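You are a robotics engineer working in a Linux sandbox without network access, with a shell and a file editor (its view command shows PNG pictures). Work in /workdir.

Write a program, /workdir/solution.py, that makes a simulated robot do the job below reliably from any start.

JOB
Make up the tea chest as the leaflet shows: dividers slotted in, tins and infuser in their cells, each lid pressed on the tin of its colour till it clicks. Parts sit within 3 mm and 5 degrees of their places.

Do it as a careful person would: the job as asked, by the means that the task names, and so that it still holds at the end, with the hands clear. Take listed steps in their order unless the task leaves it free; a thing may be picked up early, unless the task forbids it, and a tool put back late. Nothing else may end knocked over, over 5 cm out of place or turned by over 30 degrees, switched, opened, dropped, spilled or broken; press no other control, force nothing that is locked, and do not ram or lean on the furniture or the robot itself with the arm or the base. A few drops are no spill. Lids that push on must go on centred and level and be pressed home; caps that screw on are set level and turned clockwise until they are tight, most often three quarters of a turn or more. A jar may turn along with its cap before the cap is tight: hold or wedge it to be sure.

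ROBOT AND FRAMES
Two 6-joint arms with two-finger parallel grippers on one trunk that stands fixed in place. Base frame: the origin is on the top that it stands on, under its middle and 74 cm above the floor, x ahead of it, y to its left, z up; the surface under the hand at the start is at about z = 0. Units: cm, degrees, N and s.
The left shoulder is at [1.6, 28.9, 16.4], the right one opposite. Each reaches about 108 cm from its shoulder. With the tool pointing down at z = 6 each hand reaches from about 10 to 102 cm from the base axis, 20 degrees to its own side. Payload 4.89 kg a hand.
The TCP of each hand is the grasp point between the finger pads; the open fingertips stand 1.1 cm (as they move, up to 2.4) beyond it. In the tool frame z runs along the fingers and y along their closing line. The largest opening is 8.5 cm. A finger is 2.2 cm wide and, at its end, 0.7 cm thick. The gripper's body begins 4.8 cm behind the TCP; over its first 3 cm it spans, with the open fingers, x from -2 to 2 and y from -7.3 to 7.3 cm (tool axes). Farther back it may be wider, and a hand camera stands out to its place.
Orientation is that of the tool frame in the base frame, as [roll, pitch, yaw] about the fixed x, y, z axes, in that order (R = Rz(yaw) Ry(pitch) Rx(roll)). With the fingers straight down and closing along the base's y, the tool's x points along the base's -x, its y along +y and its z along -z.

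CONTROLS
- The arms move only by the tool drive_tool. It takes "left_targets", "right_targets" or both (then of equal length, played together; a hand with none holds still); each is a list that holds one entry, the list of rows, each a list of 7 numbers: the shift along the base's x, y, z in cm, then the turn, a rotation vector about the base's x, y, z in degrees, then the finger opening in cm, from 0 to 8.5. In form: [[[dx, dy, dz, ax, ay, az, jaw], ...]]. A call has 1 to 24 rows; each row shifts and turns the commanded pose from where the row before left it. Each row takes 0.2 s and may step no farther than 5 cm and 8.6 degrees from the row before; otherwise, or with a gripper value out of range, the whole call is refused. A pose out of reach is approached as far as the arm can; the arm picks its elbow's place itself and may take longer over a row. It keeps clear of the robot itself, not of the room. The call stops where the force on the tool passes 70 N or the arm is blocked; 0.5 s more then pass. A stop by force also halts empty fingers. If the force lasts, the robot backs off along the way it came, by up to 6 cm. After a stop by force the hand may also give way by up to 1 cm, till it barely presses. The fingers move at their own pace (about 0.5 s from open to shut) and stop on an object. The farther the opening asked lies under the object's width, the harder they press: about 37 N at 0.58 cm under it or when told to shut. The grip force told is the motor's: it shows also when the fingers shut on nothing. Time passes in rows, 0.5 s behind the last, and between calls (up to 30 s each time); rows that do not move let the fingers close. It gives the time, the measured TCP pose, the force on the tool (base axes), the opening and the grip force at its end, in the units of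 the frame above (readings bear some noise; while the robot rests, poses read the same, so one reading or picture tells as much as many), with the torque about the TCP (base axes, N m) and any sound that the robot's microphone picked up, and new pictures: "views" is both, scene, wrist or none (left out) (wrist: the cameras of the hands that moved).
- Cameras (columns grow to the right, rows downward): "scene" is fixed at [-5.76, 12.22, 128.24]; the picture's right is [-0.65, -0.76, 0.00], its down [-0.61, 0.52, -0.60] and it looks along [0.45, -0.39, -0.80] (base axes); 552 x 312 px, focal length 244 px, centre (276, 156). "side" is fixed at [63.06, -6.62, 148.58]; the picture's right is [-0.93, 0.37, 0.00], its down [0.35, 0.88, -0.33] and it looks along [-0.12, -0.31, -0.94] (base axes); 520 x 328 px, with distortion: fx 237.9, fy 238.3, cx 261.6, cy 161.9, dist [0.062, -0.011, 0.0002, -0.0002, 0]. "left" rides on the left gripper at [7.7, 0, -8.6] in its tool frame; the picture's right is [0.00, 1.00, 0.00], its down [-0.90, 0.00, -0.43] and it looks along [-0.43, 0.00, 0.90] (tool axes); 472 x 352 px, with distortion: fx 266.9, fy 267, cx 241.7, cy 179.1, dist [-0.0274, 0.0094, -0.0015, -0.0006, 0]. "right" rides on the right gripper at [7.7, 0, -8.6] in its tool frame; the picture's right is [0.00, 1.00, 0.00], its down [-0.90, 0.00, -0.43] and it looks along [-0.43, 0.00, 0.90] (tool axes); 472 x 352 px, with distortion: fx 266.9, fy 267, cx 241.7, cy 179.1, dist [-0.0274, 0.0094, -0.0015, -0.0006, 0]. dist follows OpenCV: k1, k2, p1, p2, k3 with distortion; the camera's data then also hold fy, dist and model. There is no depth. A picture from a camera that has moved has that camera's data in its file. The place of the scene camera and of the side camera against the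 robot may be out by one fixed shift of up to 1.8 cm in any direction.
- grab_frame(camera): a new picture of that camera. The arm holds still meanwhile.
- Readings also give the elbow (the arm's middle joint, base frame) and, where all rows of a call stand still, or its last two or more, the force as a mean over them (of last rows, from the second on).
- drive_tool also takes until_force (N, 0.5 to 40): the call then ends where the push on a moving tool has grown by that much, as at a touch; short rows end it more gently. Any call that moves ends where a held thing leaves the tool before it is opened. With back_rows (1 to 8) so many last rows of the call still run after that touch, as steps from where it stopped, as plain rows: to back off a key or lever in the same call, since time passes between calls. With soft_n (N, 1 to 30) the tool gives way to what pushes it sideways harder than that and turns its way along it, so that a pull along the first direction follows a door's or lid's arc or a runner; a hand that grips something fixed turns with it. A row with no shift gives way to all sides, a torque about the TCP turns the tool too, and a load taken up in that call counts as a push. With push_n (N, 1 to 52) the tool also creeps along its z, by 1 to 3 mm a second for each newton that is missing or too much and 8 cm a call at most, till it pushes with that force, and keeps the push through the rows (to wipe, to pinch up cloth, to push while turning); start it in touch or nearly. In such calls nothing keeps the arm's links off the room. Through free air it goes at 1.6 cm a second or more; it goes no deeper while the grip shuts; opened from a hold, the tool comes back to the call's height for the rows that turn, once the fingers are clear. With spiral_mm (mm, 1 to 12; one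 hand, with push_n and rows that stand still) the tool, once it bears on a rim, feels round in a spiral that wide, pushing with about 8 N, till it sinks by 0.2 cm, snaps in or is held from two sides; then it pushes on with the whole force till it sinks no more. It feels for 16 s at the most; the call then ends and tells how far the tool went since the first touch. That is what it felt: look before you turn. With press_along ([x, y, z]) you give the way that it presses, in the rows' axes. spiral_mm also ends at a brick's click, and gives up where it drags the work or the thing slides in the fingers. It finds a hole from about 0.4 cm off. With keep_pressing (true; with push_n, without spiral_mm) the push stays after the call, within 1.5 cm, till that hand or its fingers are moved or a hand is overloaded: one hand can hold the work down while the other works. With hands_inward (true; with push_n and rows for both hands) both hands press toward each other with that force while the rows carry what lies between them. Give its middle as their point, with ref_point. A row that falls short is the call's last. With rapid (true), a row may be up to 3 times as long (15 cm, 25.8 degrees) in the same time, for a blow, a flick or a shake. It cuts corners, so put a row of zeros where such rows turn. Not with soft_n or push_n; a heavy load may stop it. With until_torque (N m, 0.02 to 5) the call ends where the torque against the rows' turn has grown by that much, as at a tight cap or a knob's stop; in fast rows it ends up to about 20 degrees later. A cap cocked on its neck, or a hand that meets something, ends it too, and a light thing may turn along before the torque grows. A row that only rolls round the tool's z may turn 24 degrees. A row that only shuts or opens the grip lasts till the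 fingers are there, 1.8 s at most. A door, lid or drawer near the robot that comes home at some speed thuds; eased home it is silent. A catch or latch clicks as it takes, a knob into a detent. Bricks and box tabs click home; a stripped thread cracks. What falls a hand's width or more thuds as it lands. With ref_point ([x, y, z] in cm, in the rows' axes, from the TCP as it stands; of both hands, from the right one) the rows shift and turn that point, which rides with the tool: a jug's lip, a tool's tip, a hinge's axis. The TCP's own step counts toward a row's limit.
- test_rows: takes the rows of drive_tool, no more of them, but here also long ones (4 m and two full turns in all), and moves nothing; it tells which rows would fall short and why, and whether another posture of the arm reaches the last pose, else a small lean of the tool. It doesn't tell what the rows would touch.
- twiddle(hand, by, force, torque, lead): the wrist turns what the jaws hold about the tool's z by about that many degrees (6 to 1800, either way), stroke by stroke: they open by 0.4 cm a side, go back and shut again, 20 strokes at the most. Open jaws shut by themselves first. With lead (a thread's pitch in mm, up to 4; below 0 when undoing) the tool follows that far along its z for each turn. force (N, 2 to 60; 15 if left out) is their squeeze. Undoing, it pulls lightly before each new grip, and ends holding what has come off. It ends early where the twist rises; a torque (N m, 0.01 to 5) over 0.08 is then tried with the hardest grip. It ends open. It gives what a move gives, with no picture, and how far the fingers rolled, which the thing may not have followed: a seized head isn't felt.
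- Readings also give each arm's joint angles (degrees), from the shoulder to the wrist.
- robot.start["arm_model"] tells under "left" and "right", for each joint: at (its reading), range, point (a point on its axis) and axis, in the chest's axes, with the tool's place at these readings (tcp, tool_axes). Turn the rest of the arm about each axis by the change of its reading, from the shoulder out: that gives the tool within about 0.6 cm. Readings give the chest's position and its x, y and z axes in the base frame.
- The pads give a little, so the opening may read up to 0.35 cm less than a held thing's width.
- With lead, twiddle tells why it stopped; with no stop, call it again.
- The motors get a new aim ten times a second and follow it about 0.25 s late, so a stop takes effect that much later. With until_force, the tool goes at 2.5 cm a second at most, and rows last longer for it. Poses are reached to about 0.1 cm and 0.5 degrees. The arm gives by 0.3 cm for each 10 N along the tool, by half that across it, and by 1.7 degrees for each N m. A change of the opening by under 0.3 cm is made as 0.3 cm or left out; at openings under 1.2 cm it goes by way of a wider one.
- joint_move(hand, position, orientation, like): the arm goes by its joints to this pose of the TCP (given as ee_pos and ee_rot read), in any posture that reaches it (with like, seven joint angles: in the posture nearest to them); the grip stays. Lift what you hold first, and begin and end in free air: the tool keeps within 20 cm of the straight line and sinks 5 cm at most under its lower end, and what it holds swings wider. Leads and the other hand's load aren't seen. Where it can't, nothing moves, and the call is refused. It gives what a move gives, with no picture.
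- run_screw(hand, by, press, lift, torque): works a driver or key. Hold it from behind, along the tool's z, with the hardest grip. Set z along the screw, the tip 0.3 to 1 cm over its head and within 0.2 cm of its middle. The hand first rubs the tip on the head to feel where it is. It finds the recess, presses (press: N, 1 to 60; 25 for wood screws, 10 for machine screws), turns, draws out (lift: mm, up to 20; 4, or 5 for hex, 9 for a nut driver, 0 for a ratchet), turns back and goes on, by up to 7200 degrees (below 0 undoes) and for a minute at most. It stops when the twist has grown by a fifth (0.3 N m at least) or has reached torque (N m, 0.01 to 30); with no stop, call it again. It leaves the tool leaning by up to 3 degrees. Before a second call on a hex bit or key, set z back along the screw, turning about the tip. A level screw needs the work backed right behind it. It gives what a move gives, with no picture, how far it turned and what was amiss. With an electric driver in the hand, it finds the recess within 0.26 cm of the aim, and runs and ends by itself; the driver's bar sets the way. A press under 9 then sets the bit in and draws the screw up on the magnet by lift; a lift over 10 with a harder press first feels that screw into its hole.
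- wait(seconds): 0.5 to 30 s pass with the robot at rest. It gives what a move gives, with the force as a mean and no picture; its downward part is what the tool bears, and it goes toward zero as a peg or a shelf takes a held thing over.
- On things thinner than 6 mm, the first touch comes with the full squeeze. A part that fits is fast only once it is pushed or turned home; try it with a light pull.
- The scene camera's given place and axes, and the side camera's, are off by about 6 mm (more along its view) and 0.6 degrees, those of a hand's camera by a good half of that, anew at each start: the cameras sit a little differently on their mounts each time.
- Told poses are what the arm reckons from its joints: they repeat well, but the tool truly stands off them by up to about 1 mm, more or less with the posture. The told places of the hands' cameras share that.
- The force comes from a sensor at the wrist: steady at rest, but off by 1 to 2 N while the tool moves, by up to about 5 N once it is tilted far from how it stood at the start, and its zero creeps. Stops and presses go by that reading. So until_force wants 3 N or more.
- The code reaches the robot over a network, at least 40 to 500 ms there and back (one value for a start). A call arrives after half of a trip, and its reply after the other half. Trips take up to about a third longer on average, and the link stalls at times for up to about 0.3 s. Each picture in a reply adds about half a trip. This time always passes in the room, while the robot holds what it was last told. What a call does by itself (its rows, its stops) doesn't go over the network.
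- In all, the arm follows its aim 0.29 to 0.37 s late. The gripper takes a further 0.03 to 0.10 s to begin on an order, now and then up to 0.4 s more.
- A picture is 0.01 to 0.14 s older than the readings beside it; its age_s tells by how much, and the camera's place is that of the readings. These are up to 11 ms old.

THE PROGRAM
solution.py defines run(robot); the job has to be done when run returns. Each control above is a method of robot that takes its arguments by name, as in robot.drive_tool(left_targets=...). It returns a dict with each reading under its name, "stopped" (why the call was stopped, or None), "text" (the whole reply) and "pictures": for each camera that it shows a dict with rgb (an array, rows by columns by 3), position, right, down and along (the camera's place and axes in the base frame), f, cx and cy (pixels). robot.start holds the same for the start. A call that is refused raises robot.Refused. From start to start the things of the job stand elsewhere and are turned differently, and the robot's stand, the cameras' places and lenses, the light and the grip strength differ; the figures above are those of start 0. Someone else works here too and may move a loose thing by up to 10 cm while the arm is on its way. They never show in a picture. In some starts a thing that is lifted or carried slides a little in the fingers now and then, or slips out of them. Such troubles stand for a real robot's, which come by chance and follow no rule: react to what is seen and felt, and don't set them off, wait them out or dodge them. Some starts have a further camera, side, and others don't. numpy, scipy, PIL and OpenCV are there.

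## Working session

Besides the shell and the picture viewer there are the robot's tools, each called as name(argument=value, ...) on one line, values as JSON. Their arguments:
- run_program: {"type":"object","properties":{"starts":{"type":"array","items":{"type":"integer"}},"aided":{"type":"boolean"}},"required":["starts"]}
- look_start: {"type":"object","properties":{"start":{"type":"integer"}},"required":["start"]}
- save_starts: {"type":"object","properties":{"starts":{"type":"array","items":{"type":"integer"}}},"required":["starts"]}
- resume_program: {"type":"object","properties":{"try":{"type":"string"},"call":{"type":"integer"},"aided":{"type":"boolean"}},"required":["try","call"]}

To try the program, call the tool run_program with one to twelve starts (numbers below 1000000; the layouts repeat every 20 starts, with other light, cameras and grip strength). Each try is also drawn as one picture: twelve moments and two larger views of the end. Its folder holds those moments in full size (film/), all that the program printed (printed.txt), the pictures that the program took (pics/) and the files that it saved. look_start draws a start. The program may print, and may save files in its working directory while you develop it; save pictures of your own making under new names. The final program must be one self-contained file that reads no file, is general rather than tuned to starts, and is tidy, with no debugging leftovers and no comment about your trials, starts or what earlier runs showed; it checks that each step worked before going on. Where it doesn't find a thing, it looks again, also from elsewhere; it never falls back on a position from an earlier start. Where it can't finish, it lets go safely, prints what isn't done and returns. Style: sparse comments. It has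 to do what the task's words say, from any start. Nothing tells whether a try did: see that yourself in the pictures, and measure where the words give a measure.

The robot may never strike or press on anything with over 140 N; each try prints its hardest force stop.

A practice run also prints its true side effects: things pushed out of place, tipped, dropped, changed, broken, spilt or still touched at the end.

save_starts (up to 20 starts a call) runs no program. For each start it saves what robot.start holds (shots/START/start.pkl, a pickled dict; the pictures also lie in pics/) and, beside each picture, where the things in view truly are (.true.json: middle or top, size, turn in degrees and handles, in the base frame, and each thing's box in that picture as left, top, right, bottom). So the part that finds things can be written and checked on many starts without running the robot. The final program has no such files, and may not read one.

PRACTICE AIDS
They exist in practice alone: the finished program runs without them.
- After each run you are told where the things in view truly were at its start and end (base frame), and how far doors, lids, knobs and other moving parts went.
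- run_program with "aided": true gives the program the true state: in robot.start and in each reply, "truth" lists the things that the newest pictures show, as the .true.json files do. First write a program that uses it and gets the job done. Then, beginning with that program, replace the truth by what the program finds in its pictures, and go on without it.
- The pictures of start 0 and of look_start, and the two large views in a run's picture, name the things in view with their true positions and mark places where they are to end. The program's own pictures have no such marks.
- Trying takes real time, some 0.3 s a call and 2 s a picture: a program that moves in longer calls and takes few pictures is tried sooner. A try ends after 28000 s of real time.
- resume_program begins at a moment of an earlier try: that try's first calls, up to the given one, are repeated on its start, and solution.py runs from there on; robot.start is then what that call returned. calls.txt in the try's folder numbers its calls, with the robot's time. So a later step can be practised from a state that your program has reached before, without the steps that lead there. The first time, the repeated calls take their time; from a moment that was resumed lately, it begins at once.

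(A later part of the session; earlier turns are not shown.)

```bash
cd /workdir && cat src/f_job.py
```

```text
# The job

CELLS = dict(red=(-1, 0.5), blue=(0, 0.5), green=(1, 0.5), yellow=(-1, -0.5), infuser=(0, -0.5), purple=(1, -0.5))
BENCH = np.array([[10, -58], [56, 48]])
REACHES = ((3, 2, 2), (10, 6, 3, 2, 2))
NUDGES = ((0, 0), (0, 0), (0.09, 0), (-0.09, 0), (0, 0.06), (0, -0.06), (0.18, 0), (-0.18, 0), (0, 0.12), (0, -0.12))
TRIES = 14


class Thing:
    """Its pose is kept relative to its carrier: none, a hand, or the thing that it sits in."""

    def __init__(self, name, shape, colour=None, home=None, spot=None):
        self.name, self.shape, self.colour, self.home, self.spot = name, shape, colour, home, spot
        self.carrier = self.local = self.origin = self.looks = None
        self.width = 2 * shape.half[1]
        self.misses, self.done = 0, False

    @property
    def pose(self):
        return self.carrier.pose @ self.local if self.carrier else self.local

    @pose.setter
    def pose(self, T):
        self.local = inv(self.carrier.pose) @ T if self.carrier else T

    @property
    def place(self):
        return self.home.pose @ self.spot

    @property
    def held(self):
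        return isinstance(self.carrier, Arm)

    def pass_to(self, carrier):
        T, self.carrier = self.pose, carrier
        self.pose = T

    def turns(self):
        return [pose(yaw=a) for a in range(0, 360, self.shape.period or 15)]


def leaflet_steps(chest):
    """The parts in the leaflet's order; their spots are given with the chest's plate towards -y."""
    def cell(key):
        return pose(*PITCH * np.array(CELLS[key]), FLOOR)

    parts = [Thing('long divider', Divider(18.4, (-PITCH / 2, PITCH / 2)), None, chest, pose(z=FLOOR))]
    parts += [Thing('short divider', Divider(12.4, ()), None, chest, pose(s * PITCH / 2, 0, FLOOR, 90)) for s in (-1, 1)]
    for row in (('red', 'blue', 'green'), ('yellow', 'purple')):
        tins = [Thing(colour + ' tin', Tin(), colour, chest, cell(colour)) for colour in row]
        parts += tins + [Thing(tin.colour + ' lid', Lid(), tin.colour, tin, pose(z=Tin.seat)) for tin in tins]
    return parts + [Thing('infuser', Infuser(), 'grey', chest, cell('infuser'))]


class Job:
    def __init__(self, robot):
        self.arms = [Arm(robot, 'left'), Arm(robot, 'right')]
        self.chest = Thing('chest', Chest())
        self.parts = leaflet_steps(self.chest)
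        self.things = [self.chest] + self.parts
        self.front = 42.0

    def others(self, *but, near=None):
        out = [(t.shape, t.pose) for t in self.things if t not in but and t.local is not None]
        return [(s, T) for s, T in out if near is None or norm(T[:2, 3] - near[:2, 3]) < 13 + s.half[0]]

    def load(self, arm):
        return next((part for part in self.parts if part.carrier is arm), None)

    # Getting about

    def way(self, arm, T):
        """Up, across and down to T, clear of all that stands near the way or may have been moved there."""
        part = self.load(arm)
        hang = max(2.5, part.local[2, 3] + 0.5 if part else 0)
        span = max(7, part.shape.half[0] + 3 if part else 0)
        line, top = np.linspace(arm.aim[:2, 3], T[:2, 3], 20), 2.0
        for thing in self.things:
            if thing is not part and thing.local is not None:
                if norm(line - thing.pose[:2, 3]).min() < span + thing.shape.half[0] + (0 if thing.carrier else 8):
                    top = max(top, thing.pose[2, 3] + 2 * thing.shape.half[2])
        z = top + hang + 1.2
        return [at_height(arm.aim, max(z, arm.aim[2, 3])), at_height(T, max(z, T[2, 3])), T]

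    def park(self, arm):
        T = pose(36, 50 * arm.side, 26) @ DOWN
        if norm(gap(arm.aim, T)[:3]) > 2:
            arm.move(*self.way(arm, T))

    def make_room(self, arm):
        self.park(self.arms[arm is self.arms[0]])

    def travel(self, arm, T):
        self.make_room(arm)
        up, across, _ = self.way(arm, T)
        arm.move(up, across)
        if across[2, 3] > T[2, 3] + 0.05 and arm.feel(T, 8, 0.5):
            raise Trouble('the hand met something on its way down')

    def strain(self, arm, T, jaw=0, others=()):
        """How ill a tool pose suits: fingers near things, the wrist near its limits, the hand near the leaflet."""
        points = apply(T, hand_points(jaw)) if others else None
        room = min([9] + [(apply(inv(U), points) @ A.T - b).max(1).min() for s, U in others for A, b in s.solids])
        wrist = apply(T, WRIST)
        twisted = abs(arm.coords(T)[3] - arm.heading(wrist))
        ahead = max(x + r - 0.45 * z for (x, _, z), r in ((wrist, 6), (apply(T, (8, 0, -9)), 3))) - self.front - 4
        return (10 * max(0, 0.5 - room) + 100 * max(0, -room) + (twisted / 120) ** 2 + max(0, twisted - 160)
                + 2 * max(0, 22 - norm(wrist[:2] - arm.base)) + 2 * max(0, ahead))

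    def look_from(self, arm, poses):
        """A picture from the first of these tool poses that the arm reaches."""
        self.make_room(arm)
        for T in poses:
            if arm.reaches(*self.way(arm, T)):
                self.travel(arm, T)
                return [arm.snap()]
        return []

    def free_arm(self, point):
        arm = min((a for a in self.arms if not self.load(a)), key=lambda a: norm(point[:2] - a.base))
        arm.jaw = 8.5
        return arm

    # Finding things

    def recognise(self, thing, views, low, high):
        shape, best, others = thing.shape, 0.42, self.others(*(self.things if thing is self.chest else [thing]))
        found = None
        for rank, level in enumerate(shape.levels):
            for T in candidates(views, shape, thing.colour, level, low, high, others):
                T, share, seen = fit(views, shape, T, others=self.others(thing, near=T), reaches=(4, 2, 2))
                tint = tinted(views, shape, T, thing.colour) if thing.colour else 1
                merit = share * tint * seen / (seen + 15) - 0.04 * rank
                if merit > best and tint > 0.65:
                    found, best = T, merit
        if found is not None:
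            if thing.local is not None and shape.period:
                found = min((found @ turn for turn in thing.turns()), key=lambda T: norm(gap(thing.pose, T)[3:]))
            thing.pose = found
        return found is not None

    def overview(self, shift=0.0):
        views = []
        for arm in self.arms:
            if not self.load(arm):
                arm.jaw = 8.5
                for x, y in ((30, 34), (35, 16), (30, -2)):
                    point = (x + shift, y * arm.side - 4, 0)
                    views += self.look_from(arm, [viewpoint(point, 44, 0, lean) for lean in (25, 10)])
        return views

    def find(self, thing):
        """Look for a thing where it last was, then all over the bench."""
        if thing.local is not None:
            thing.pass_to(None)
            point = thing.pose[:3, 3] * [1, 1, 0]
            arm, views = self.free_arm(point), []
            for shift in ((0, 7, 0), (5, -7, 0)):
                poses = [viewpoint(point + shift + (dx, 0, 0), 38, 0, 25) for dx in (0, 6, 12)]
                views += self.look_from(arm, poses)
            if views and self.recognise(thing, views, point[:2] - 14, point[:2] + 14):
                return
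        if not any(self.recognise(thing, self.overview(shift), *BENCH) for shift in (5, -4)):
            raise Trouble(f'the {thing.name} is not to be seen')

    def find_loose_parts(self, views):
        for part in sorted(self.parts, key=lambda part: -part.shape.half.prod()):
            if not part.carrier and not self.recognise(part, views, *BENCH):
                self.find(part)

    def calibrate(self, arm, views):
        """Find how the arm's camera sits on the hand, from pictures of the chest taken all round."""
        chest, close = self.chest, []
        centre = apply(chest.pose, (0, 0, 4))
        for yaw, lean in ((-125, 0), (-65, 25), (0, -10), (65, 25), (125, 0)):
            close += self.look_from(arm, [viewpoint(centre, d, arm.heading(centre) + yaw, lean) for d in (26, 31)])
        views = [view for view in views if view.arm is arm] + close
        for reaches in ((12, 8, 5, 3, 2, 2), (2, 2)):
            chest.pose = fit(views, chest.shape, chest.pose, reaches=reaches, calibrate=True)[0]
            for view in views:
                view.mask_fingers()
        agree = [fit([view], chest.shape, chest.pose, (0.02, 0.02, 0, 0, 0, 0), reaches=(2,))[1] for view in close]
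        if len(close) < 3 or min(agree) < 0.5:
            arm.mount = MOUNT.copy()
            raise Trouble('the pictures of the chest do not agree')
        return views

    def face_plate(self, views):
        """Turn the chest's frame so that its plate lies towards -y."""
        chest = self.chest
        for side in (-1, 1, None):
            minus, plus = (r or 1 for r in plate_sides(views, chest.shape, chest.pose, self.others(chest)))
            if max(minus, plus) > 1.25 * min(minus, plus) and max(minus, plus) > 1.25:
                chest.pose = chest.pose @ pose(yaw=0 if minus > plus else 180)
                return
            if side:
                wall = apply(chest.pose, (0, side * chest.shape.half[1], 2.4))
                yaw = unpose(chest.pose)[3] - 90 * side
                for arm in self.arms:
                    poses = [viewpoint(wall, 32, yaw + turn, 0) for turn in (0, 30, -30)]
                    views = views + self.look_from(arm, [T for T in poses if self.strain(arm, T) < 4])
        raise Trouble("the chest's plate is not to be seen")

    def survey(self):
        views = self.overview()
        if not any(self.recognise(self.chest, [v for v in views if v.arm is arm], *BENCH) for arm in self.arms):
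            self.find(self.chest)
        all_round = sum((self.calibrate(arm, views) for arm in self.arms), [])
        self.find_loose_parts(views)
        self.front = max(apply(T, [(*s.half[:2] * q, 0) for q in QUADRANTS])[:, 0].max() for s, T in self.others())
        self.face_plate(all_round)

    def measure(self, thing, view):
        """Correct a thing's pose from a close picture; tells whether it was there."""
        others = self.others(thing, near=thing.pose)
        tries = (fit([view], thing.shape, thing.pose, RESTING, others, reaches) for reaches in REACHES)
        T, share, seen = max(tries, key=lambda result: result[1])
        if share < 0.5 or seen < 15 or thing.colour and tinted([view], thing.shape, T, thing.colour) < 0.5:
            return False
        thing.pose = T
        return True

    def seeming_shift(self, part, view, T):
        """How far a part shows off the pose T, across and along the line of sight, and how well it fits there."""
        sight = apply(T, (0, 0, part.shape.face)) - view.camera[:3, 3]
        x, _, z = sight @ view.tool[:3, :3]
        axes = view.tool @ pose(pitch=math.degrees(math.atan2(x, z)))
        play = (0.5, 0.03 if part.held else 0.5, 0 if isinstance(part.shape, Divider) else 0.5, 0, 0, 0)
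        others = self.others(part, near=T)
        tries = (fit([view], part.shape, T, play, others, reaches, axes) for reaches in REACHES)
        found, share, _ = max(tries, key=lambda result: result[1] - 0.1 * norm(gap(T, result[0])[:3]))
        return np.r_[gap(T, found)[:3] @ axes[:3, :3], share]

    def slid(self, part, view):
        across, _, along, share = self.seeming_shift(part, view, part.pose) - part.looks
        return abs(across) > 0.06 or abs(along) > 0.28 or share < -0.25

    # Handling

    def grasp(self, part):
        """An arm and a tool pose, relative to the part, that suit both where it is and where it goes."""
        here, there, plans = self.others(part, near=part.pose), self.others(part, near=part.place), []
        for arm in self.arms:
            far = 0.3 * max(0, norm(part.pose[:2, 3] - arm.base) - 40)
            for x, z, lean in part.shape.holds:
                hold = pose(x, 0, z, 0, lean) @ DOWN @ pose(z=-tip_reach(part.width))
                put = min(self.strain(arm, part.place @ turn @ hold, part.width + 0.4, there) for turn in part.turns())
                for turn in part.turns():
                    take = self.strain(arm, part.pose @ turn @ hold, part.width + 1.4, here)
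                    plans.append((take + put + far + lean / 10, arm, turn @ hold))
        for _, arm, hold in sorted(plans, key=lambda plan: plan[0])[:60]:
            T = part.pose @ hold
            self.make_room(arm)
            inward = moved(T, np.r_[0.6 * unit(arm.base - T[:2, 3]), 0])
            if arm.reaches(*self.way(arm, raised(T, 5.5)), T, inward):
                return arm, hold
        raise Trouble('it is out of reach')

    def pick(self, part):
        for _ in range(4):
            arm, hold = self.grasp(part)
            arm.jaw = part.width + 2.5
            self.travel(arm, raised(part.pose @ hold, 5.5))
            before = part.pose
            if not self.measure(part, arm.snap()):
                self.find(part)
            elif norm(gap(before, part.pose)[:3]) < 0.6:
                break
        else:
            raise Trouble('it is not where it seems to be')
        arm.jaw = part.width + 1.4
        arm.move(raised(part.pose @ hold, 5))
        if arm.feel(part.pose @ hold, 6, 0.5):
            raise Trouble('the fingers met something')
        arm.grip(part.width - 0.8)
        if not arm.holds(part.width):
            raise Trouble('the grip is amiss')
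        part.origin = part.pose
        part.pass_to(arm)
        # The pads centre the part and lay it flat against themselves.
        turn = pose(yaw=unpose(hold @ DOWN)[3])
        x, _, z, _, pitch, _ = unpose(DOWN @ part.local @ turn)
        part.local = DOWN @ pose(x, 0, z, 0, pitch) @ inv(turn)
        view = arm.snap()
        part.pose = fit([view], part.shape, part.pose, (0, 0.08, 0, 0, 0, 0), (), REACHES[0], view.tool)[0]
        part.looks = self.seeming_shift(part, view, part.pose)
        if arm.feel(raised(arm.aim, 1.6), 14, 0.4) or not arm.holds(part.width):
            raise Trouble('it did not come up with the hand')

    def release(self, part, onto):
        arm = part.carrier
        part.pass_to(onto)
        arm.grip(part.width + 0.4)
        arm.move(raised(arm.aim, 6))

    def set_down(self, part):
        """Put a held part back where it was taken."""
        arm, T = part.carrier, part.origin @ inv(part.local)
        self.travel(arm, raised(T, 4.5))
        arm.feel(raised(T, -0.6), 5)
        self.release(part, None)
        part.pose = part.origin

    def way_in(self, part):
        """The turn in which the held part is to go into its place, and the tool's pose for a look before that."""
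        arm, shape = part.carrier, part.shape
        self.make_room(arm)
        there = self.others(part, near=part.place)
        plans = [(part.place @ turn @ inv(part.local), turn) for turn in part.turns()]
        for T, turn in sorted(plans, key=lambda plan: self.strain(arm, plan[0], part.width + 0.4, there)):
            aside = moved(T, np.r_[-shape.aside * unit(T[:2, 0]), shape.hover])
            if arm.reaches(*self.way(arm, aside), raised(T, shape.hover), T):
                return turn, aside
        raise Trouble('its place is out of reach')

    def level(self, divider):
        """A held divider's tilt doesn't show from above: press it flat on the chest's wall, then find its end."""
        arm, place = divider.carrier, divider.place @ self.way_in(divider)[0]
        walls = [place @ pose(0, side * WALL, RIM - FLOOR) for side in (-1, 1)]
        wall = max(walls, key=lambda T: norm((T - self.chest.pose)[:2, 3]) + 0.05 * norm(T[:2, 3] - arm.base))
        T = wall @ inv(divider.local)
        self.travel(arm, raised(T, 2.5))
        if not arm.feel(raised(T, -2), 20) or not arm.holds(divider.width):
            raise Trouble("it does not bear on the chest's wall")
        x, y, _, yaw, _, _ = unpose(divider.pose)
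        divider.pose = pose(x, y, wall[2, 3], yaw)
        arm.move(raised(arm.aim, 1))
        view = arm.snap()
        starts = (divider.pose @ pose(dx) for dx in (0, -0.4, 0.4))
        tries = (fit([view], divider.shape, T, (0.7, 0.05, 0, 0, 0, 0), (), REACHES[1], T) for T in starts)
        divider.pose = max(tries, key=lambda result: result[1] * result[2])[0]
        divider.looks = self.seeming_shift(divider, view, divider.pose)

    def hover(self, part):
        """Carry the part over its place and look at both; returns the turn in which it is to go in."""
        for _ in range(3):
            turn, aside = self.way_in(part)
            self.travel(part.carrier, aside)
            view = part.carrier.snap()
            if not self.measure(part.home, view):
                self.find(self.chest)
            elif self.slid(part, view):
                raise Trouble('it slid in the fingers')
            else:
                return turn
        raise Trouble(f'the {part.home.name} is not where it seems to be')

    def insert(self, part, T):
        """Lower the held part till the tool is at T; tells whether it got there."""
        arm, shape = part.carrier, part.shape

        def to_go():
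            return arm.pose[2, 3] - T[2, 3]

        arm.move(raised(T, shape.hover))
        if arm.feel(raised(T, shape.depth + 1.2), 5, 0.5):
            return False
        ends = apply(part.local, [(s * shape.half[0], 0, 0) for s in (-1, 1)])
        arm.settle(raised(T, shape.depth + 0.35), ends, shape.tolerance)
        if arm.feel(raised(arm.aim, -1.0), 4, 0.2) and to_go() > shape.depth - 0.4:
            return False
        arm.feel(raised(arm.aim, -to_go() - 0.5), shape.push, 0.2)
        return to_go() < 0.3 and arm.holds(part.width)

    def press(self, arm, lid):
        """Press a seated lid in its middle with the fingertips; tells whether it clicked."""
        arm.grip(1.2)
        lowest = apply(arm.aim, (np.clip(-8 * arm.aim[2, 0], -1, 1), 0, tip_reach(arm.jaw)))
        T = moved(arm.aim, apply(lid.pose, (0, 0, 2 * lid.shape.half[2])) - lowest)
        arm.move(raised(T, 1))
        for force in (26, 38):
            if not arm.clicked:
                arm.feel(raised(arm.aim, T[2, 3] - arm.aim[2, 3] - 1.7), force, 0.12)
        arm.move(raised(arm.aim, 6))
        return arm.clicked

    def put(self, part):
        arm, turn = part.carrier, self.hover(part)
        arm.clicked = False
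        if not self.insert(part, part.place @ turn @ pose(*NUDGES[part.misses % len(NUDGES)]) @ inv(part.local)):
            part.misses += 1
            raise Trouble('it did not go in')
        self.release(part, part.home)
        part.pose = part.place @ turn
        arm.jaw = min(8.5, part.width + 3)
        x, y, _, share = self.seeming_shift(part, arm.snap(), part.pose)
        if math.hypot(x, y) > 0.3 or share < 0.5:
            raise Trouble('it does not show in its place')
        if isinstance(part.shape, Lid) and not arm.clicked and not self.press(arm, part):
            raise Trouble('it did not click')
        part.done = True

    def clear_hands(self, part):
        """Raise the hands; an empty one opens first."""
        for arm in self.arms:
            if part.carrier is arm:
                arm.grip(arm.jaw)
                if not arm.holds(part.width):
                    part.pass_to(None)
                    part.pose = pose(*part.pose[:2, 3], part.origin[2, 3], unpose(part.pose)[3])
            if arm.aim[2, 3] < 16:
                if part.carrier is not arm:
                    arm.grip(max(arm.jaw, arm.width + 0.6))
                arm.move(raised(arm.aim, 6))

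    def recover(self, part):
        self.clear_hands(part)
        if part.held and isinstance(part.shape, Divider):
            self.level(part)
        elif part.held:
            self.set_down(part)
        else:
            self.find_loose_parts(self.overview())

    def install(self, part, again):
        if again:
            self.recover(part)
        if not part.held:
            self.pick(part)
        self.put(part)

    def assemble(self):
        for arm in self.arms:
            arm.move(at_height(arm.aim, max(35, arm.aim[2, 3])), pose(36, 50 * arm.side, 33) @ DOWN)
        persist('survey', lambda again: self.survey(), 4)
        for part in self.parts:
            persist(part.name, lambda again: self.install(part, again), TRIES)

    def leave(self):
        """Put down what is still held and take the hands away."""
        for part in self.parts:
            if not part.done:
                self.clear_hands(part)
            if part.held:
                self.set_down(part)
        for arm in self.arms:
            self.park(arm)


def persist(name, step, tries):
    for attempt in range(tries):
        try:
            return step(attempt > 0)
        except Trouble as why:
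            print(f'{name}: {why}')
    raise Trouble(f'{name}: given up')


def run(robot):
    job = Job(robot)
    for stage in (job.assemble, job.leave):
        try:
            stage()
        except (Trouble, robot.Refused) as why:
            print(why)
    undone = [part.name for part in job.parts if not part.done]
    print('Not in place: ' + ', '.join(undone) if undone else 'The tea chest is made up.')
```

```bash
cd /workdir && cat src/d_detect.py src/z_debug.py build.sh lg.sh show.py dev.py; ls runs
```

```text
GRID = 0.125
HUES = dict(red=2, yellow=46, green=125, blue=218, purple=292)


def likeness(rgb, colour):
    """How well pixels suit a colour, from 0 to 1."""
    hue, saturation, _ = np.moveaxis(cv2.cvtColor(np.maximum(rgb, 1).astype(np.float32), cv2.COLOR_RGB2HSV), -1, 0)
    if colour == 'grey':
        return np.clip((0.55 - saturation) / 0.2, 0, 1)
    width, least = {'yellow': (11, 0.45), 'red': (14, 0.2)}.get(colour, (50, 0.1))
    return np.exp(-(wrap(hue - HUES[colour]) / width) ** 4) * np.clip((saturation - least) / 0.15, 0, 1)


def plan_view(views, z, low, high, colour):
    """Lay the pictures onto the level z: edge directions (as doubled angles) and likeness to the colour."""
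    x, y = np.meshgrid(*(np.arange(a, b, GRID) for a, b in zip(low, high)))
    points = np.stack([x, y, np.full(x.shape, z)], -1)
    edges, tint, count = np.zeros(x.shape, np.complex64), *np.zeros((2, *x.shape), np.float32)
    for view in views:
        uv = view.project(points)
        image, valid = lookup(view.rgb, uv), lookup(view.room, uv) > 3
        light = cv2.GaussianBlur(image.mean(-1), (0, 0), 3) + 40
        slope = cv2.Sobel(image, -1, 1, 0) + 1j * cv2.Sobel(image, -1, 0, 1)
        g = (slope ** 2).sum(-1) / light ** 2
        edges += valid * g / (np.abs(g) + 0.15)
        tint += valid * (likeness(image, colour) if colour else 1)
        count += valid
    return edges / np.maximum(count, 1), tint / np.maximum(count, 1)


def stamp(points, values, size):
    image = np.zeros(size, np.complex64)
    np.add.at(image, tuple(np.round(-points[:, 1::-1] / GRID).astype(int).T), values)
    return fft.fft2(image)


def candidates(views, shape, colour, level, low, high, others, count=3):
    """Likely poses of a shape that stands on this level, within a rectangle and clear of the other things."""
    margin = norm(shape.half[:2]) + 1
    low, high = np.array(low) - margin, np.array(high) + margin
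    edges, tint = plan_view(views, level + shape.face, low, high, colour)
    size = tuple(fft.next_fast_len(n) for n in edges.shape)
    edges_ft, tint_ft = fft.fft2(edges, size), fft.fft2(tint, size)
    rows = shape.edges(np.array([0, 0, 1e3]))
    rows = rows[np.abs(rows[:, 2] - shape.face) < 0.15]
    best, angle = np.zeros(size), np.zeros(size)
    for yaw in np.arange(0, shape.period, 16 / margin) if shape.period else [0.0]:
        turn = pose(yaw=yaw)
        t = apply(turn, rows[:, 3:6])
        match = -(t[:, 0] - 1j * t[:, 1]) ** 2 * rows[:, 6] / rows[:, 6].sum()
        score = fft.ifft2(edges_ft * stamp(apply(turn, rows[:, :3]), match, size)).real
        if colour:
            paint = apply(turn, shape.paint)
            score *= fft.ifft2(tint_ft * stamp(paint, 1 / len(paint), size)).real
        best, angle = np.maximum(best, score), np.where(score > best, yaw, angle)
    for other, T in others:
        corners = apply(T, [(*(other.half[:2] + 0.5) * q, 0) for q in QUADRANTS])[:, :2]
        cv2.fillConvexPoly(best, np.round((corners - low) / GRID).astype(np.int32), 0)
    m, out = int(margin / GRID), []
    best, angle = (a[m:edges.shape[0] - m, m:edges.shape[1] - m] for a in (best, angle))
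    while len(out) < count and best.max() > 0.1:
        i, j = np.unravel_index(best.argmax(), best.shape)
        out.append(pose(*low + (np.array([j, i]) + m) * GRID, level, angle[i, j]))
        cv2.circle(best, (int(j), int(i)), int(2 / GRID), 0, -1)
    return out


def tinted(views, shape, T, colour):
    """The share of a thing's top that shows the colour."""
    values = []
    for view in views:
        uv = view.project(apply(T, shape.paint))
        values += [likeness(lookup(view.rgb, uv)[None], colour)[0][lookup(view.room, uv) > 2]]
    values = np.concatenate(values)
    return values.mean() if len(values) else 0.0


def plate_sides(views, shape, T, others):
    """How much brighter the middle of the chest's wall is than its ends, on the -y and on the +y side."""
    x, z = (a.ravel() for a in np.meshgrid(np.arange(-7.5, 7.6, 0.5), (1.9, 2.4, 2.9)))
    out = []
    for side in (-1, 1):
        P, ratios = apply(T, np.c_[x, np.full(len(x), side * (shape.half[1] + 0.05)), z]), []
        for view in views:
            uv = view.project(P)
            clear = (lookup(view.room, uv) > 2) & ~view.hidden(P, others)
            light = lookup(view.rgb, uv)[:, :2].sum(1)
            middle, ends = light[clear & (np.abs(x) < 2.6)], light[clear & (np.abs(x) > 4.6)]
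            facing = side * T[:3, 1] @ unit(view.camera[:3, 3] - P.mean(0))
            if facing > 0.17 and min(len(middle), len(ends)) > 8:
                ratios.append(np.median(middle) / np.median(ends))
        out.append(float(np.median(ratios)) if ratios else None)
    return out


# ---- development only ----
import pickle, traceback, builtins, time
np.set_printoptions(suppress=True, precision=3, linewidth=200)
LOG = open('log.txt', 'w')
VIEWS, TRUTH = [], {}
def log(*a):
    LOG.write(' '.join(map(str, a)) + '\n'); LOG.flush()
def print(*a):
    log('PRINT', *a); builtins.print(*a)
def tpose(t): return pose(t['centre'][0], t['centre'][1], t['foot_top_z'][0], t['yaw'])
CALLS = [0]
class Proxy:
    def __init__(s, r): s.r = r; s.start = r.start; s.Refused = r.Refused
    def __getattr__(s, k):
        f = getattr(s.r, k)
        def g(**kw):
            CALLS[0] += 1
            d = f(**kw)
            n = 'left' if 'left_targets' in kw else 'right'
            if k == 'test_rows': log('  #%d test' % CALLS[0], n, d['text'][:100].replace('\n', ' '))
            elif k == 'drive_tool':
                rows = np.array(kw[n + '_targets'][0]); r, p, y = d[n + '_ee_rot']
                extra = [l for l in d['text'].split('\n') if any(w in l.lower() for w in ('sound', 'click', 'heard', 'thud', 'spiral', 'push', 'press'))]
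                log('  #%d t%.0f' % (CALLS[0], d['clock']), n[0], len(rows), rows[:, :3].sum(0).round(2), {a: b for a, b in kw.items() if 'targets' not in a} or '', '->',
                    unpose(pose(*d[n + '_ee_pos'], y, p, r) @ DOWN).round(2), 'w', d[n + '_gripper_width'], 'g', d[n + '_grasp_force'], 'F', d[n + '_wrist_force'], 'M', d[n + '_moment'], (d['stopped'] or '').replace('the force on the tool changed by as much as was asked; the commanded pose now lies where the tool got', 'FELT')[:200], 'HEARD %s' % d['heard'] if 'heard' in d else '')
            for t in d.get('truth') or []:
                key = t['name']
                if key == 'short divider':
                    key = next((q for q in TRUTH if q.startswith(key) and norm(np.array(TRUTH[q]['centre']) - t['centre']) < 2), key + str(len(TRUTH)))
                if t['tilt'] > 3 and TRUTH.get(key) != t: log('    TILTED', t)
                TRUTH[key] = t
            return d
        return g
_snap = Arm.snap
def snap(s):
    v = _snap(s); v.n = len(VIEWS)
    pic = dict(s.reply['pictures'][s.name]); v.pic = pic
    VIEWS.append(dict(arm=s.name, tool=v.tool, jaw=v.jaw, pic=pic, truth=s.reply.get('truth'), mount=s.mount.copy(), fits=[], call=CALLS[0],
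                      world=[(t.name, None if t.local is None else t.pose.copy(), getattr(t.carrier, 'name', None)) for t in JOB[0].things]))
    held = JOB[0].load(s)
    tr = [t for t in (s.reply.get('truth') or []) if held and norm(np.array(t['centre']) - apply(held.pose, (0, 0, held.shape.half[2]))) < 1.5]
    log('  view', v.n, *[('truth-belief', (np.array(t['centre']) - apply(held.pose, (0, 0, held.shape.half[2]))).round(2), 'tilt', t['tilt'], t['foot_top_z']) for t in tr])
    return v
Arm.snap = snap
_fit = fit
def fit(views, shape, T, *a, **k):
    out = _fit(views, shape, T, *a, **k)
    g = gap(T, out[0])
    if k.get('axes') is not None: g = np.r_[k['axes'][:3, :3].T @ g[:3], k['axes'][:3, :3].T @ g[3:]]
    log('    fit', type(shape).__name__, [v.n for v in views], 'held' if k.get('axes') is not None else '', unpose(out[0]).round(2), 'd', g.round(2), 'share %.2f seen %.0f' % out[1:])
    for v in views: VIEWS[v.n]['fits'].append((type(shape).__name__, float(shape.half[0]), T, out[0], out[1], out[2]))
    return out
def _wrap(cls, name):
    f = getattr(cls, name)
    def g(s, *a, **k):
        log(name.upper(), *[getattr(x, 'name', '') for x in a])
        return f(s, *a, **k)
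    setattr(cls, name, g)
for _n in ('pick', 'put', 'calibrate', 'find', 'press', 'check', 'recognise', 'face_plate', 'level', 'recover', 'set_down', 'leave'):
    if hasattr(Job, _n): _wrap(Job, _n)
_settle = Arm.settle
def settle(s, T, points, *a, **k):
    c = CALLS[0]; r = _settle(s, T, points, *a, **k)
    log('    settled in', CALLS[0] - c, 'miss', (apply(T, points) - apply(s.pose, points)).round(3).tolist(), gap(s.pose, T)[3:].round(2))
    return r
Arm.settle = settle
_shift = Job.seeming_shift
def shift(s, p, v, T):
    r = _shift(s, p, v, T); log('    APPARENT', p.name, 'held' if p.held else 'CHECK', np.round(r, 2)); return r
Job.seeming_shift = shift
JOB = []
_init = Job.__init__
def init(s, r): JOB.append(s); _init(s, r)
Job.__init__ = init
_run = run
def run(robot):
    try:
        _run(Proxy(robot))
    except Exception:
        log(traceback.format_exc()); builtins.print(traceback.format_exc()[-120:])
    for v in VIEWS:
        v['pic']['rgb'] = np.array(v['pic']['rgb'])
    log('CPU', time.process_time())
    pickle.dump(VIEWS, open('views.pkl', 'wb'))
#!/bin/bash
cd /workdir
if [ "$1" = final ]; then cat src/[a-y]_*.py > solution.py; else cat src/[a-z]_*.py > solution.py; fi
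python -m py_compile solution.py && wc -l solution.py
#!/bin/bash
# lg.sh RUN FROM_PATTERN NTH COUNT [grep -v pattern]
awk -v p="$2" -v n="$3" '$0~p{c++} c>=n' runs/$1/log.txt | grep -vE "${5:-test .* every row}" | head -${4:-40} | sed -e 's/the force on the tool changed.*got//' -e "s/{'until_force': \([0-9]*\)}/uf\1/" -e "s/{'views': 'wrist'}/pic/" -e 's/  */ /g' -e "s/('truth-belief', array//" -e 's/stopped in row/STOP/' -e 's/ M \[[^]]*\]//' | cut -c1-190
from dev import *
a=sys.argv; V=loadrun(a[1]); idx=[int(x) for x in a[2].split(',')]
show(V,idx,z=float(a[3]) if len(a)>3 else 2,cols=int(a[4]) if len(a)>4 else 2,fits=len(a)<6)
import pickle, glob, sys
for f in sorted(glob.glob('/workdir/src/[a-y]_*.py')): exec(open(f).read())
np.set_printoptions(suppress=True,precision=3,linewidth=170)
class FakeArm:
    def __init__(s,n): s.name=n; s.mount=MOUNT.copy(); s.gain=np.ones(3)
def load(path):
    o=pickle.load(open(path,'rb')); arms={n:FakeArm(n) for n in ('left','right')}
    V=[]
    for d in o:
        v=View(arms[d['arm']],d['pic'],d['tool'],d['jaw']); v.tag=d.get('tag'); v.truth=d.get('truth'); v.raw=d['pic']['rgb']; v.jaw=d['jaw']; V.append(v)
    return arms,V
def tpose(t): return pose(t['centre'][0],t['centre'][1],t['foot_top_z'][0],t['yaw'])
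def truth(V,name):
    for v in V:
        for t in v.truth:
            if t['name']==name: return tpose(t)
def draw(v,items,others=(),z=3,crop=None,mask=False,gamma=1):
    im=cv2.resize(v.raw[:,:,::-1],None,fx=z,fy=z,interpolation=cv2.INTER_CUBIC)
    if gamma!=1: im=(255*(im/255.)**gamma).astype(np.uint8)
    if mask:
        m=cv2.resize((v.room>0).astype(np.uint8),None,fx=z,fy=z,interpolation=cv2.INTER_NEAREST)
        cs,_=cv2.findContours(m,cv2.RETR_LIST,cv2.CHAIN_APPROX_NONE); cv2.drawContours(im,cs,-1,(255,0,255),1)
    allu=[]
    for sh,T in items:
        P,uv,n,w=v.edges(sh,T,others); allu.append(uv)
        for p in (uv+.5)*z-.5: cv2.circle(im,(int(p[0]*16),int(p[1]*16)),16,(255,255,0),-1,cv2.LINE_AA,4)
    if crop:
        c=(v.project(apply(items[0][1],(0,0,items[0][0].half[2]*1.3)))*z).astype(int); h=crop*z
        im=cv2.copyMakeBorder(im,2000,2000,2000,2000,0)[2000+c[1]-h:2000+c[1]+h,2000+c[0]-h:2000+c[0]+h]
    return im
def sheet(ims,cols,name='a'):
    ims=list(ims)
    while len(ims)%cols: ims.append(ims[0]*0)
    cv2.imwrite(f'/workdir/v/{name}.png',np.vstack([np.hstack(ims[i:i+cols]) for i in range(0,len(ims),cols)]))
def calib(arms,V,verbose=False):
    C=truth(V,'wooden tea chest'); out={}
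    for n,a in arms.items():
        vs=[v for v in V if v.arm is a and v.tag in ('chest','survey')]
        T,sh,seen=fit(vs,Chest(),C,reaches=(12,8,5,3,2,2),calibrate=True)
        for v in V: v.mask_fingers()
        T,sh,seen=fit(vs,Chest(),T,reaches=(2,2),calibrate=True)
        out[n]=T
        if verbose:
            print(n,unpose(T),'share %.2f'%sh,gap(np.eye(4),inv(MOUNT)@a.mount))
            print('   ',np.array([gap(T,fit([v],Chest(),T,reaches=(2,2))[0])[[0,1,5]] for v in vs]).T.round(3).tolist())
    return out
def mk(name,half):
    return {'Chest':Chest,'Tin':Tin,'Lid':Lid,'Infuser':Infuser}[name]() if name!='Divider' else Divider(2*half,(-3.05,3.05) if half>8 else ())
def loadrun(d):
    o=pickle.load(open(f'/workdir/runs/{d}/views.pkl','rb')); V=[]
    for x in o:
        a=FakeArm(x['arm']); a.mount=x['mount']; v=View(a,x['pic'],x['tool'],x['jaw']); v.raw=x['pic']['rgb']; v.truth=x['truth']; v.fits=x['fits']; v.world=x['world']; v.n=len(V); V.append(v)
    return V
def show(V,idx,z=2,cols=2,fits=True,name='a',gamma=.85):
    ims=[]
    for i in idx:
        v=V[i]; im=draw(v,[(mk(f[0],f[1]),f[3]) for f in v.fits] if fits else [],z=z,gamma=gamma)
        cv2.putText(im,str(i),(5,25),0,.8,(255,255,255),2); ims.append(im)
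    sheet(ims,cols,name)
002_start0
003_start0
004_start0
005_start0
005_start1
005_start15
005_start4
005_start5
005_start9
006_start0
006_start13
006_start5
006_start9
007_start0
008_start0
009_start0
010_start0
011_start0
012_start0
013_start0
014_start0
014_start1
014_start15
014_start4
014_start5
014_start9
015_start9
016_start9
017_start10
017_start11
017_start12
017_start2
017_start3
017_start6
017_start7
017_start8
```

```bash
cd /workdir && grep -n "PRINT\|^PICK\|^LEVEL\|^SET_DOWN" runs/017_start12/log.txt | head -80; grep -n "CHECK" runs/017_start12/log.txt
```

```text
191:PICK long divider
234:PICK short divider
279:PRINT short divider: it does not show in its place
386:PICK short divider
416:PRINT short divider: it slid in the fingers
420:LEVEL short divider
457:PRINT short divider: it does not show in its place
564:PICK short divider
594:PRINT short divider: it slid in the fingers
598:LEVEL short divider
643:PRINT short divider: it does not show in its place
750:PICK short divider
797:PRINT short divider: it does not show in its place
904:PICK short divider
934:PRINT short divider: it slid in the fingers
938:LEVEL short divider
975:PRINT short divider: it did not go in
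979:LEVEL short divider
1012:PRINT short divider: it did not go in
1016:LEVEL short divider
1049:PRINT short divider: it did not go in
1053:LEVEL short divider
1087:PRINT short divider: it did not go in
1091:LEVEL short divider
1130:PRINT short divider: it does not show in its place
1237:PICK short divider
1267:PRINT short divider: it slid in the fingers
1271:LEVEL short divider
1313:PICK short divider
1356:PRINT short divider: it does not show in its place
1453:PICK short divider
1483:PRINT short divider: it slid in the fingers
1487:LEVEL short divider
1511:PRINT short divider: it slid in the fingers
1515:LEVEL short divider
1546:PRINT short divider: it did not go in
1550:LEVEL short divider
1583:PRINT short divider: it did not go in
1587:LEVEL short divider
1619:PRINT short divider: it did not go in
1623:LEVEL short divider
1655:PRINT short divider: it did not go in
1659:LEVEL short divider
1690:PRINT short divider: it did not go in
1694:LEVEL short divider
1724:PRINT short divider: it did not go in
1728:LEVEL short divider
1762:PRINT short divider: it did not go in
1766:LEVEL short divider
1799:PRINT short divider: it did not go in
1803:LEVEL short divider
1835:PRINT short divider: it did not go in
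1839:LEVEL short divider
1870:PRINT short divider: it did not go in
1874:LEVEL short divider
1906:PRINT short divider: it did not go in
1907:PRINT short divider: given up
1911:SET_DOWN short divider
1921:PRINT Not in place: short divider, red tin, blue tin, green tin, red lid, blue lid, green lid, yellow tin, purple tin, yellow lid, purple lid, infuser
233:    APPARENT long divider CHECK [-0.12  0.   -0.    0.96]
278:    APPARENT short divider CHECK [-0.31 -0.08 -0.    0.87]
456:    APPARENT short divider CHECK [-0.34 -0.05  0.    0.85]
642:    APPARENT short divider CHECK [-0.32 -0.06  0.    0.86]
796:    APPARENT short divider CHECK [-0.33 -0.05  0.    0.87]
1129:    APPARENT short divider CHECK [-0.32 -0.08  0.    0.84]
1312:    APPARENT short divider CHECK [-0.18 -0.08  0.    0.93]
1355:    APPARENT short divider CHECK [-0.34 -0.06 -0.    0.86]
```

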